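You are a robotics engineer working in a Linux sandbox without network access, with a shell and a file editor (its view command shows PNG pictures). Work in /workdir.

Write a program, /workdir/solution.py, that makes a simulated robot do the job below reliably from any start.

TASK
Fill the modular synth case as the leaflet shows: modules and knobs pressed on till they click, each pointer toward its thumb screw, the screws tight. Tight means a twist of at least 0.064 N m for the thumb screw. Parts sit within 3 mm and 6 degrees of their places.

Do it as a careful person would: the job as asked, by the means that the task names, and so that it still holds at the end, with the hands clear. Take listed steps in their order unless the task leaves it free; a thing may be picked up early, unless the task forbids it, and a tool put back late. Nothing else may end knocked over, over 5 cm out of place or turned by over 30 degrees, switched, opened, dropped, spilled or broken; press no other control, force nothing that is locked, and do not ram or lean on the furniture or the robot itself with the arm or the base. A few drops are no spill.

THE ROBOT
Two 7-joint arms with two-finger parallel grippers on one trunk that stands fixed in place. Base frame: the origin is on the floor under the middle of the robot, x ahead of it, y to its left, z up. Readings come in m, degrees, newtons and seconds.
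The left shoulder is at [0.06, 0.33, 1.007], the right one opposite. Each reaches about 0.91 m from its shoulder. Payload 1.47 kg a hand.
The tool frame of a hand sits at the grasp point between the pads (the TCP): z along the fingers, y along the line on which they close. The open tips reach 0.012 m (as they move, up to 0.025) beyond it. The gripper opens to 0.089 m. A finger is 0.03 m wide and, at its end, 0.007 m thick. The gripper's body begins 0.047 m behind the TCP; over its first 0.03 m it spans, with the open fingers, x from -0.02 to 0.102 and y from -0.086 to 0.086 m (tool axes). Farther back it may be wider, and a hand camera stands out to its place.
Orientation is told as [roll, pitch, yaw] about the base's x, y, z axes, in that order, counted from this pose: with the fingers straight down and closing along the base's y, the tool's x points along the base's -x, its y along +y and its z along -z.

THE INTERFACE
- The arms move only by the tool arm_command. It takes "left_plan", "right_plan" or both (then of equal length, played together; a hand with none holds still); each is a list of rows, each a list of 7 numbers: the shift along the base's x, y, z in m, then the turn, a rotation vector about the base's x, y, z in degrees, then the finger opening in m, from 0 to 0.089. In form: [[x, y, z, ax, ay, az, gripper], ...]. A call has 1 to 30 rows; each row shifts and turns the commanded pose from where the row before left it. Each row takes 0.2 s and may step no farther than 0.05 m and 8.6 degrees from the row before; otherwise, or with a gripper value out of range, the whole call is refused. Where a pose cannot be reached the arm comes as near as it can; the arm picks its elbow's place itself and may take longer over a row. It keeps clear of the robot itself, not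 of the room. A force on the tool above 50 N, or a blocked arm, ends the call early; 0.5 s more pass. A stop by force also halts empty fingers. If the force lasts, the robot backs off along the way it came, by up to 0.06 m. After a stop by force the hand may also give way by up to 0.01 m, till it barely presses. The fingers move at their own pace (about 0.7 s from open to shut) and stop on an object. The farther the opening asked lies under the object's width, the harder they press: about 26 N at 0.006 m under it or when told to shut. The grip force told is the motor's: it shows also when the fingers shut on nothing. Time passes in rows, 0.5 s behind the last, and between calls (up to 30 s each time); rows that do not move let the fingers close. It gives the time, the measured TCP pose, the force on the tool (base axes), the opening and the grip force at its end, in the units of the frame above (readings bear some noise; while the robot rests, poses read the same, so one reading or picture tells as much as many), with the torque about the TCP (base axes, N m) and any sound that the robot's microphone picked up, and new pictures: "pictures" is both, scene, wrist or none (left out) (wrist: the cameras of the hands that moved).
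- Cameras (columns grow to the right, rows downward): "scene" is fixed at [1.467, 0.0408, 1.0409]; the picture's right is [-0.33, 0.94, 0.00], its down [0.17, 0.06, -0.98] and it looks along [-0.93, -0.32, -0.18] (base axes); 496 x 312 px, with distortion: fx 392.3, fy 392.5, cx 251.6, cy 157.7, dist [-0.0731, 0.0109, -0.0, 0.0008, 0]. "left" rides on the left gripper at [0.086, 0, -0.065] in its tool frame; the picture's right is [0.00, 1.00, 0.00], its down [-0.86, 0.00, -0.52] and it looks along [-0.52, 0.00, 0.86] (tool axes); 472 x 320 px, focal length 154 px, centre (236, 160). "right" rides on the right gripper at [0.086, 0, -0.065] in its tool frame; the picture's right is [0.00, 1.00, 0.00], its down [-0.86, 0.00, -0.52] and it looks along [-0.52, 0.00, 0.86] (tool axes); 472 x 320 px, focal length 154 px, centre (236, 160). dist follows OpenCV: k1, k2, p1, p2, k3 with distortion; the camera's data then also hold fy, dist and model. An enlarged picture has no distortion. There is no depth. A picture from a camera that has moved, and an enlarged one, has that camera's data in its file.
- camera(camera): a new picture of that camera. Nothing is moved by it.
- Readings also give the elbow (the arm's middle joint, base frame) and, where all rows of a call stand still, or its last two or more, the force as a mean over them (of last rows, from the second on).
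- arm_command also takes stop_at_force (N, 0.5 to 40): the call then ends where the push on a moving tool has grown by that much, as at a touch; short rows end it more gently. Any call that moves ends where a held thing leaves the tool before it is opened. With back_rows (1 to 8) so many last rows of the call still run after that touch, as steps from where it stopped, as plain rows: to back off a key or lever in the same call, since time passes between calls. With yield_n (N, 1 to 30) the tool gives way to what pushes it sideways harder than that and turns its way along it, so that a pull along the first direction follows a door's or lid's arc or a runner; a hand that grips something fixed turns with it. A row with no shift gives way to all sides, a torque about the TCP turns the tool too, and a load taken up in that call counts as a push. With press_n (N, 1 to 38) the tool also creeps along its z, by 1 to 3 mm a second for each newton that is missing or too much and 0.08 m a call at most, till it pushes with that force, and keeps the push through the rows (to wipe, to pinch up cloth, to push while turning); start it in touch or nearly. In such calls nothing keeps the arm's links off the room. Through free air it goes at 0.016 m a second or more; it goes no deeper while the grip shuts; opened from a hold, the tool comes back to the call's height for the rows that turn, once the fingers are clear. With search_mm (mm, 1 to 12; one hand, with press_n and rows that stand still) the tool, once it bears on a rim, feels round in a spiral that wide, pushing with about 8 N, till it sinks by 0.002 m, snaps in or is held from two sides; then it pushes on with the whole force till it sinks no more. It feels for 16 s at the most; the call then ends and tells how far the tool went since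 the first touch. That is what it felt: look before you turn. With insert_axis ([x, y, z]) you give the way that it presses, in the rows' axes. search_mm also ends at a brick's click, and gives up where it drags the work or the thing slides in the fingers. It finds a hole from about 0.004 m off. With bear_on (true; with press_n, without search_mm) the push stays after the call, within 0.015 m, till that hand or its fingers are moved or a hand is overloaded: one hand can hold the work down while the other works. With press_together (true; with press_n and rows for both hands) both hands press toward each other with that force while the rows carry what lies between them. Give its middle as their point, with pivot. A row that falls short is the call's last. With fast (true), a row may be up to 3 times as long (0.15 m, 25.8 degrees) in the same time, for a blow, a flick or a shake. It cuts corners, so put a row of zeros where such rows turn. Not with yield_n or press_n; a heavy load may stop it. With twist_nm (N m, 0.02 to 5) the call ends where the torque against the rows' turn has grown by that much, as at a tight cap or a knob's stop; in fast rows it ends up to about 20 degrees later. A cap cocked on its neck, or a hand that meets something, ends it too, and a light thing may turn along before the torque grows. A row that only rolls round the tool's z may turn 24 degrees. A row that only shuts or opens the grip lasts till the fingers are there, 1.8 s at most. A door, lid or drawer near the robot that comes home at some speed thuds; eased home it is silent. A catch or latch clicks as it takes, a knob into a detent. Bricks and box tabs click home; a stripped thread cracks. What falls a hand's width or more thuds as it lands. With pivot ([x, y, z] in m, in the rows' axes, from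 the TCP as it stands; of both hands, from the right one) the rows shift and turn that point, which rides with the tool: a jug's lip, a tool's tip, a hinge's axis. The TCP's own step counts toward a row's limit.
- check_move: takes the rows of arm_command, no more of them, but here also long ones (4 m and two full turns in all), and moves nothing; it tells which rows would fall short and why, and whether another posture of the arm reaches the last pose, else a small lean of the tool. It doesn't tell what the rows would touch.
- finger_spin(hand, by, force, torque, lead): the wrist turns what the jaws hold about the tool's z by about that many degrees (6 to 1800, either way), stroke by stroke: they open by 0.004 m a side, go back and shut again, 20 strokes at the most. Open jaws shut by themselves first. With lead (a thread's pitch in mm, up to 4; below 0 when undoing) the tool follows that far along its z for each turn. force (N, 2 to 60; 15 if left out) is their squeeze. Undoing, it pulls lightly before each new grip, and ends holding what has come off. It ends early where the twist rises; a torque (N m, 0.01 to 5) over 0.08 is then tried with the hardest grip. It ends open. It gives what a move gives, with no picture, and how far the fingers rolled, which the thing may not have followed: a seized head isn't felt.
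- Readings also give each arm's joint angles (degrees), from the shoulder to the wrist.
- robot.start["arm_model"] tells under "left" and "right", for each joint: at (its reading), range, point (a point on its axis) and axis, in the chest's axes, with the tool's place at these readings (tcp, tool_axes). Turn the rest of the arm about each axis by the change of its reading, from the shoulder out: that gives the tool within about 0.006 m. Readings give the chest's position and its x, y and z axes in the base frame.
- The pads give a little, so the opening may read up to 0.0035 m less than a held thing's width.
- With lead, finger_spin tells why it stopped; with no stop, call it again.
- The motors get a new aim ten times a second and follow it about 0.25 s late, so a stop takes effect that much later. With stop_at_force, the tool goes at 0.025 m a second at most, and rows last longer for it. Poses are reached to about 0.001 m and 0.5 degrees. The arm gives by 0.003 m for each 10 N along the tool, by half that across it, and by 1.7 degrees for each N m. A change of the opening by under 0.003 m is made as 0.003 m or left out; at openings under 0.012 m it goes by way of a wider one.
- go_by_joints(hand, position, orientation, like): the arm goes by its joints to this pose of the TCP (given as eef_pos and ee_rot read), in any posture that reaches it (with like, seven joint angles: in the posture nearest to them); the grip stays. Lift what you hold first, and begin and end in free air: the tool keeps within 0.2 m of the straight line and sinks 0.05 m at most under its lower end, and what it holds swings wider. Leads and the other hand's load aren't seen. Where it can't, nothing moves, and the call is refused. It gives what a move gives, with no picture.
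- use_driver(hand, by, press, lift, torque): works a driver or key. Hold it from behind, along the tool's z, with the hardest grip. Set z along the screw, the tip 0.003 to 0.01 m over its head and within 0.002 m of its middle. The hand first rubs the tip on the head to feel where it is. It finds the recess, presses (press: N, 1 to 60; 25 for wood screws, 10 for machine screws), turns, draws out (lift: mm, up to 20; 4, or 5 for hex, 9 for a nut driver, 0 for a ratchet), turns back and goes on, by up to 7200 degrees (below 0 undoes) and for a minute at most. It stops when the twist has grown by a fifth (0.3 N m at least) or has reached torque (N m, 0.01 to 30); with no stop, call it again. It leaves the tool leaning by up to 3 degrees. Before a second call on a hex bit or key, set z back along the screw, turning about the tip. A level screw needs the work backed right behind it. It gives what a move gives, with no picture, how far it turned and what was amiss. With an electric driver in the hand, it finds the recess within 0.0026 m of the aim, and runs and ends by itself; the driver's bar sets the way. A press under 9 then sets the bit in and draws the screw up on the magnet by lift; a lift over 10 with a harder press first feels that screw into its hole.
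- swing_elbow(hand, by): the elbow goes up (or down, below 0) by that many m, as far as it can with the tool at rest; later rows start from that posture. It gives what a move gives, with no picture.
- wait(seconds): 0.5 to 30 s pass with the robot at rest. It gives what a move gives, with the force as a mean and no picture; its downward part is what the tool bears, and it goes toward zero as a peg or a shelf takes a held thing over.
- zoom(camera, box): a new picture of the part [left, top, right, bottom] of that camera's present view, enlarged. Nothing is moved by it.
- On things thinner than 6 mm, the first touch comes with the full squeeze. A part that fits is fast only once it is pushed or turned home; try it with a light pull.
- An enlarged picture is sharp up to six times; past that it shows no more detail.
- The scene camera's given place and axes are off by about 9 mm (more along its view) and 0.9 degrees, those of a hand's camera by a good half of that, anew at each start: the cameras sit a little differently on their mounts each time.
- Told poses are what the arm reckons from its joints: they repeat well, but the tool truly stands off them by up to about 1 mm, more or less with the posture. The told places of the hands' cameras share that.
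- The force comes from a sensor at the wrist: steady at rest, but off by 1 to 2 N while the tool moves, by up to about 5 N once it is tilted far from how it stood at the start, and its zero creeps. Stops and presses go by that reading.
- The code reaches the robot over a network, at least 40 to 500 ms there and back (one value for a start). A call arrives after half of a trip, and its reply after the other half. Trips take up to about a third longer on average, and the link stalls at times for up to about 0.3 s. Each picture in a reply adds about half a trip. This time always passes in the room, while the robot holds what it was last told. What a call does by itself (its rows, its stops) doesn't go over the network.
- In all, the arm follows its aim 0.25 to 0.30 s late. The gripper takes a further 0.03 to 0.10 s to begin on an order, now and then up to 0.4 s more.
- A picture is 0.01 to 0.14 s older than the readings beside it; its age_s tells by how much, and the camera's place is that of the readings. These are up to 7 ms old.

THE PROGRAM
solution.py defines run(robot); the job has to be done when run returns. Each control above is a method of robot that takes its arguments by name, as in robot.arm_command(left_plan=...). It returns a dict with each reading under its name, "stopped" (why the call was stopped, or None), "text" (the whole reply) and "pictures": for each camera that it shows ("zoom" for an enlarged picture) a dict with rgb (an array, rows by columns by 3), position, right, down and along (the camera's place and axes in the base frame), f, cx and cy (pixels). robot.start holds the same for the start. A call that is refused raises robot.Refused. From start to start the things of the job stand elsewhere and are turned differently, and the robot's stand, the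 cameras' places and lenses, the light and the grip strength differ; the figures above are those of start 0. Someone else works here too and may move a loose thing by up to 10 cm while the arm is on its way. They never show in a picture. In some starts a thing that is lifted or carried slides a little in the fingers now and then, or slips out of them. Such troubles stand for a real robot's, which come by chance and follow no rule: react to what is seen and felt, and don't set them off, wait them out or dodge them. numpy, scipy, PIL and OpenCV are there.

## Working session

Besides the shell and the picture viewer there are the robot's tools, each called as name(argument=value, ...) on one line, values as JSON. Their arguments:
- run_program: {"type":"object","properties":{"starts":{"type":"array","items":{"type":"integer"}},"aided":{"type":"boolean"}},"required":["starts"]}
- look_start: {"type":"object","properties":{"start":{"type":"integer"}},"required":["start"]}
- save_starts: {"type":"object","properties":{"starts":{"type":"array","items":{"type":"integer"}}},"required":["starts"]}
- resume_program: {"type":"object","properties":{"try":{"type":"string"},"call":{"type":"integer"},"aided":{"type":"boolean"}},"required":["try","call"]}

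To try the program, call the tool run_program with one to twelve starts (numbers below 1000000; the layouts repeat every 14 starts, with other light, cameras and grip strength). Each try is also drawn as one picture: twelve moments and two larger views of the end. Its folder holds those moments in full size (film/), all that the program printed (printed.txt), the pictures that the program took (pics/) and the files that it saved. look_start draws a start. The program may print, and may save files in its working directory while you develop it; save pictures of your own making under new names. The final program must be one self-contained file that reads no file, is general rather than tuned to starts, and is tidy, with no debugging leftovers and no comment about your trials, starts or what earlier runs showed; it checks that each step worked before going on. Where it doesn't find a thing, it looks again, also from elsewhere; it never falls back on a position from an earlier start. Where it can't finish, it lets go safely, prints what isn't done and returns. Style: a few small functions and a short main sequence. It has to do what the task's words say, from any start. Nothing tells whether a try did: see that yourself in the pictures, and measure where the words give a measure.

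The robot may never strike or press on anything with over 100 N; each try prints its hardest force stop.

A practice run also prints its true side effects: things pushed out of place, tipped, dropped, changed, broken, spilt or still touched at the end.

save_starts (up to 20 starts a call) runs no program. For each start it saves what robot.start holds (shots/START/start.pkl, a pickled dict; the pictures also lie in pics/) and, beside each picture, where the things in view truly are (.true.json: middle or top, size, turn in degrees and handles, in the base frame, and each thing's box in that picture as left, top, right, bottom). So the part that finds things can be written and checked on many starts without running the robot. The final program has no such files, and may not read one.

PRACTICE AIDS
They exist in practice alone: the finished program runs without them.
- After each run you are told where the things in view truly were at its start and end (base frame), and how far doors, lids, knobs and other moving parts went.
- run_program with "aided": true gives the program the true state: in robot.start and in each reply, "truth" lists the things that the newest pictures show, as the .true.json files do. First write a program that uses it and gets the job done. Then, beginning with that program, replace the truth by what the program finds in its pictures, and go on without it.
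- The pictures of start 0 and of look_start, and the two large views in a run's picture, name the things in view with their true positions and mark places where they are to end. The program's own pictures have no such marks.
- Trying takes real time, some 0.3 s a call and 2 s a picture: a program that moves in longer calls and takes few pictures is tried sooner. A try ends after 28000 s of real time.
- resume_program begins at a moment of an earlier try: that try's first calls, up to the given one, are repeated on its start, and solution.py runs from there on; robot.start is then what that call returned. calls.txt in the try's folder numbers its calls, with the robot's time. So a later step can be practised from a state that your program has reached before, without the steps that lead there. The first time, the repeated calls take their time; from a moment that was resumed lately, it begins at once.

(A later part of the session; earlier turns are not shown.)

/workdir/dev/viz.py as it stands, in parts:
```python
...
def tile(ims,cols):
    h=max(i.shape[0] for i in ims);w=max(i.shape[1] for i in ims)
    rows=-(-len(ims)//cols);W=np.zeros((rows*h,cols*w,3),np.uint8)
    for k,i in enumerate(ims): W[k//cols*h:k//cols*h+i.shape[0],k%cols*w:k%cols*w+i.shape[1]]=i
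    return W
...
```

```bash
cd /workdir && export OMP_NUM_THREADS=1 && cmp solution.py runs/059_start924/solution.py && echo same && cat runs/059_start9*/printed.txt; grep -v -E "arm_command$|zoom$" runs/059_start923/calls.txt | head -20; python - <<'E'
import sys,glob,cv2,json,numpy as np
sys.path.insert(0,'dev')
from viz import tile
n=lambda f:int(f.split('/')[-1].split('_')[0])
fs=sorted(glob.glob('runs/059_start916/pics/*_zoom.png'),key=n)
sel=[f for f in fs if n(f)>262][:49]
ims=[]
for f in sel:
    im=cv2.resize(cv2.imread(f),(270,183));cv2.putText(im,str(n(f)),(4,16),0,.6,(0,255,255),2);ims.append(im)
cv2.imwrite('pics/a.png',tile(ims,7))
E
```

```text
same
Stopped, as there is no free way. Not done: screw 2, blue knob, red knob
4 9.8 s go_by_joints
15 28.5 s go_by_joints
50 97.7 s go_by_joints
182 338.7 s go_by_joints
194 356.4 s go_by_joints
199 364.2 s go_by_joints
220 398.8 s go_by_joints
256 448.3 s go_by_joints
277 494.2 s go_by_joints
321 577.6 s go_by_joints
389 705.8 s go_by_joints
423 754.5 s go_by_joints
428 762.3 s go_by_joints
442 783.7 s go_by_joints
448 793.1 s go_by_joints
468 819.7 s go_by_joints
542 983.9 s finger_spin
543 1059.7 s finger_spin
585 1176.3 s finger_spin
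586 1251.9 s finger_spin
```

View /workdir/pics/a.png

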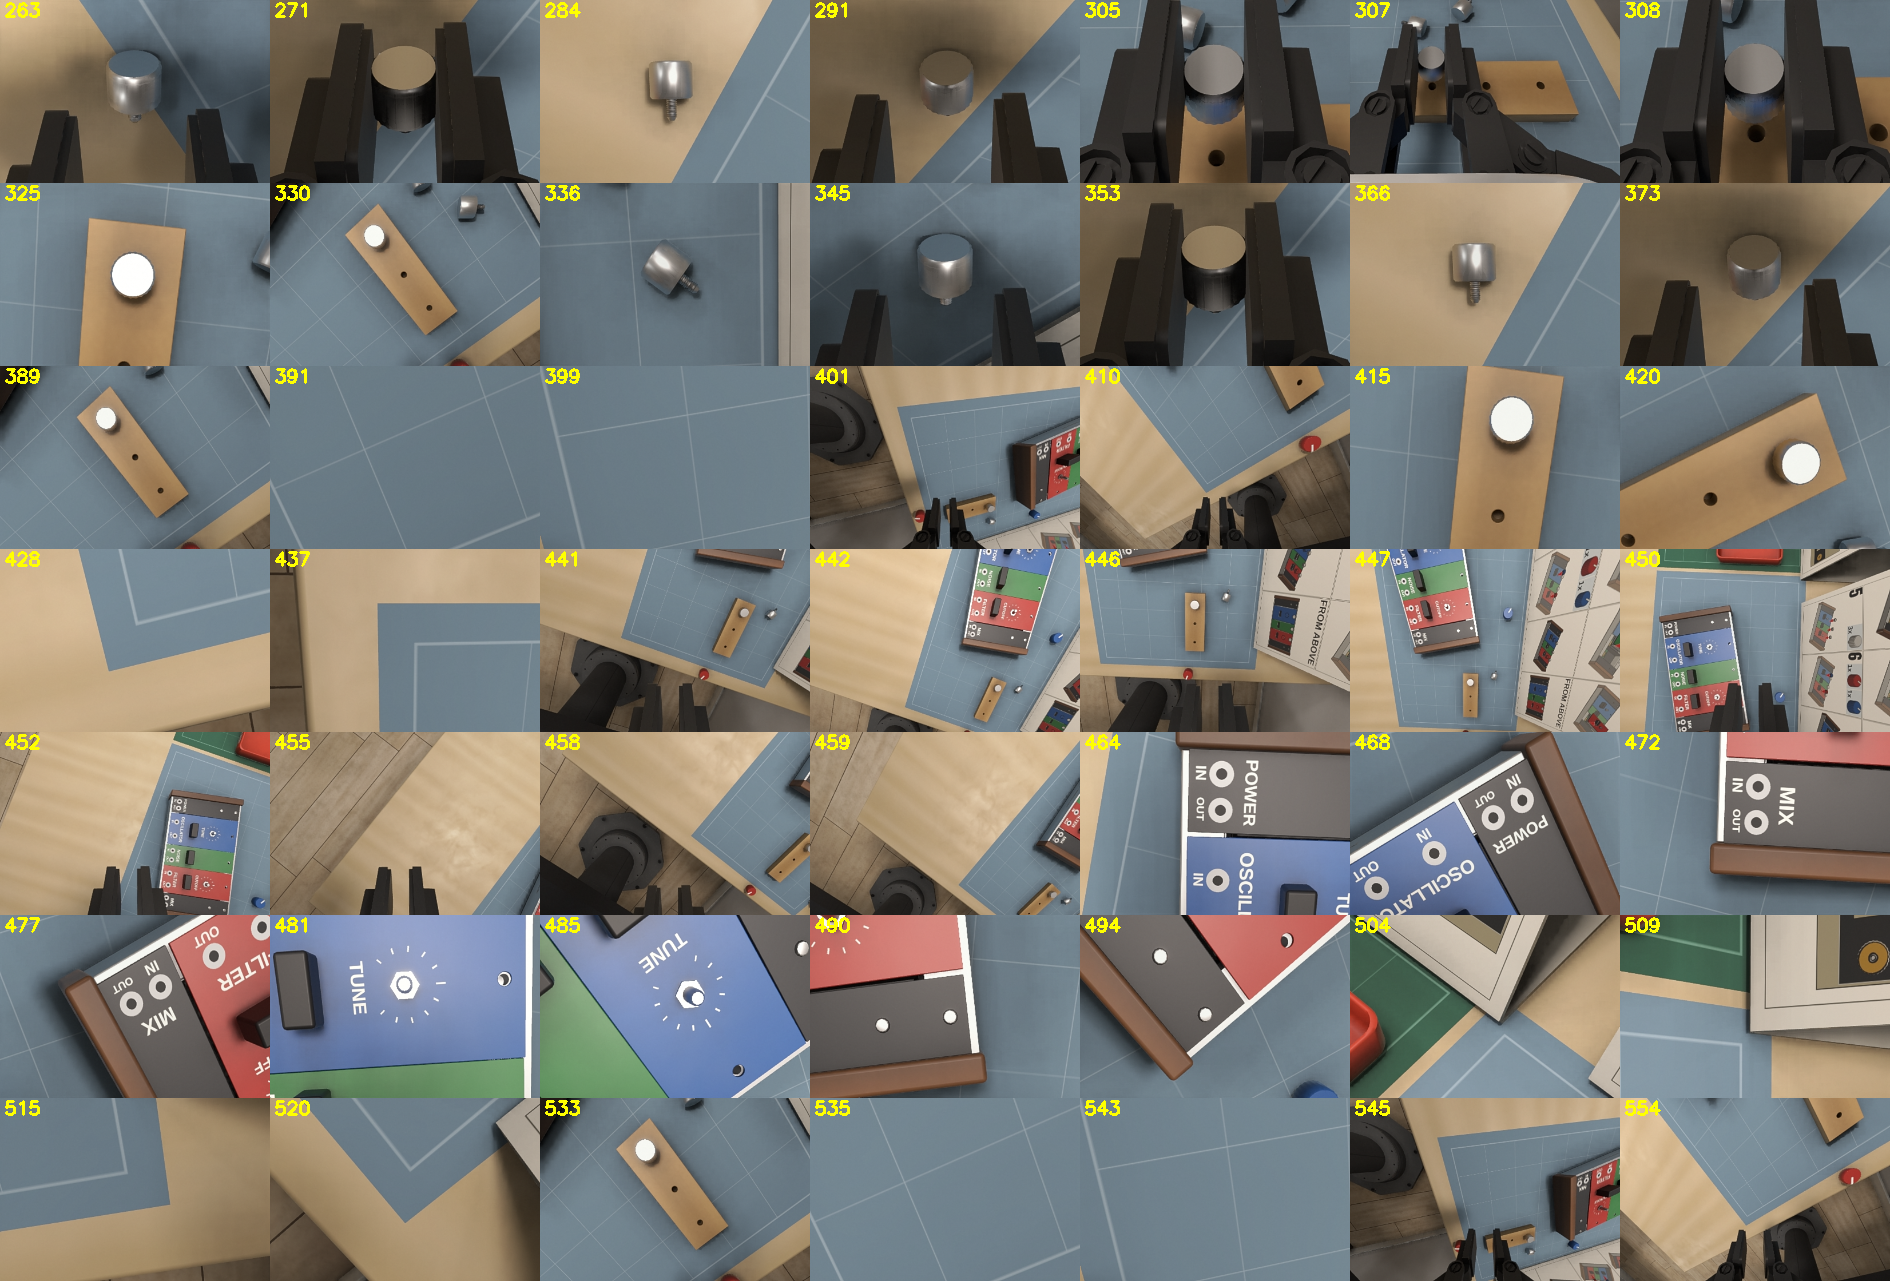

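View /workdir/runs/059_start923/film.png

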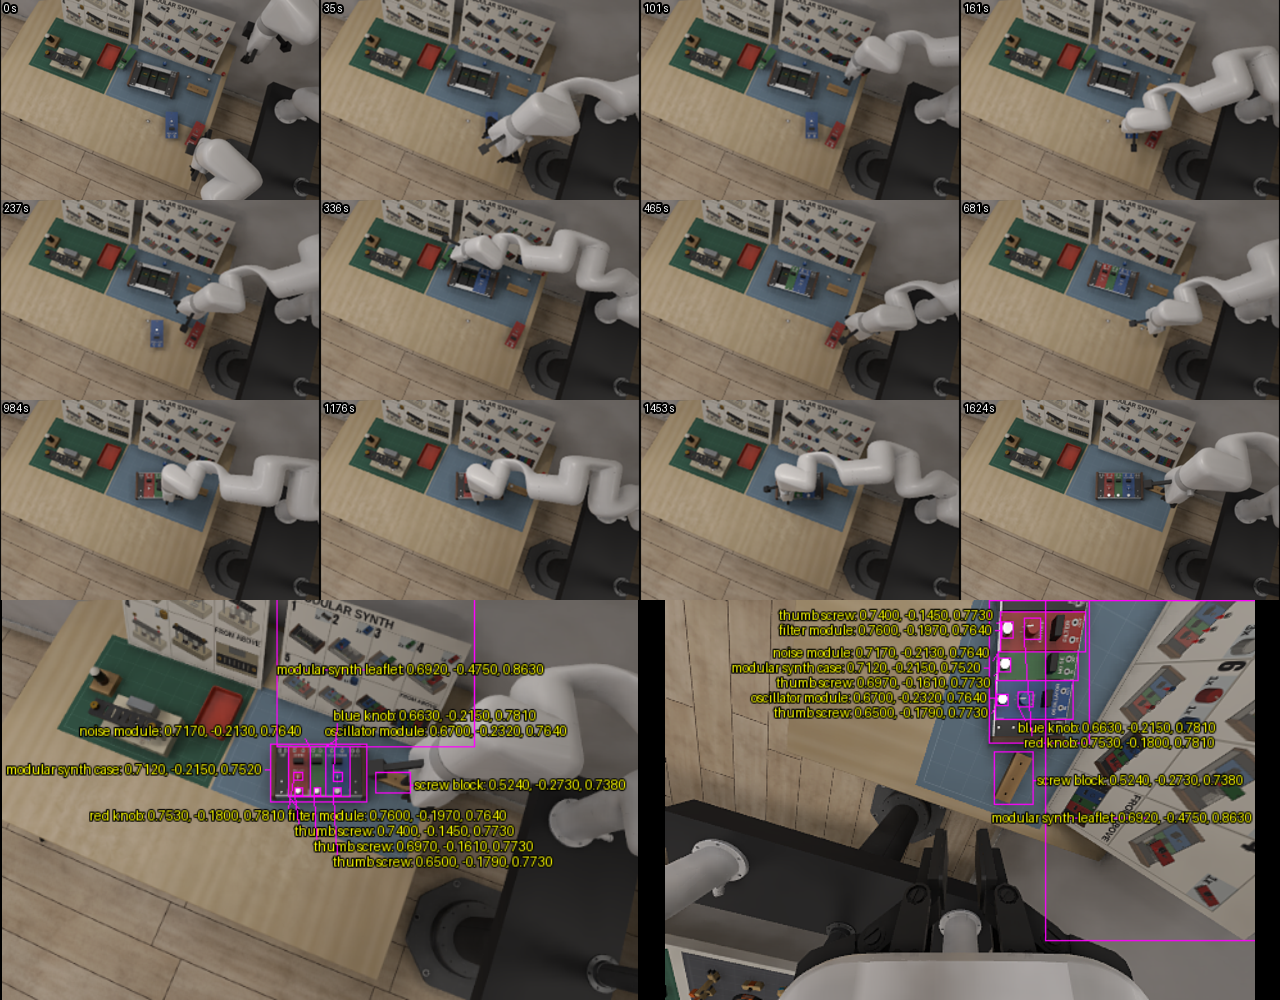

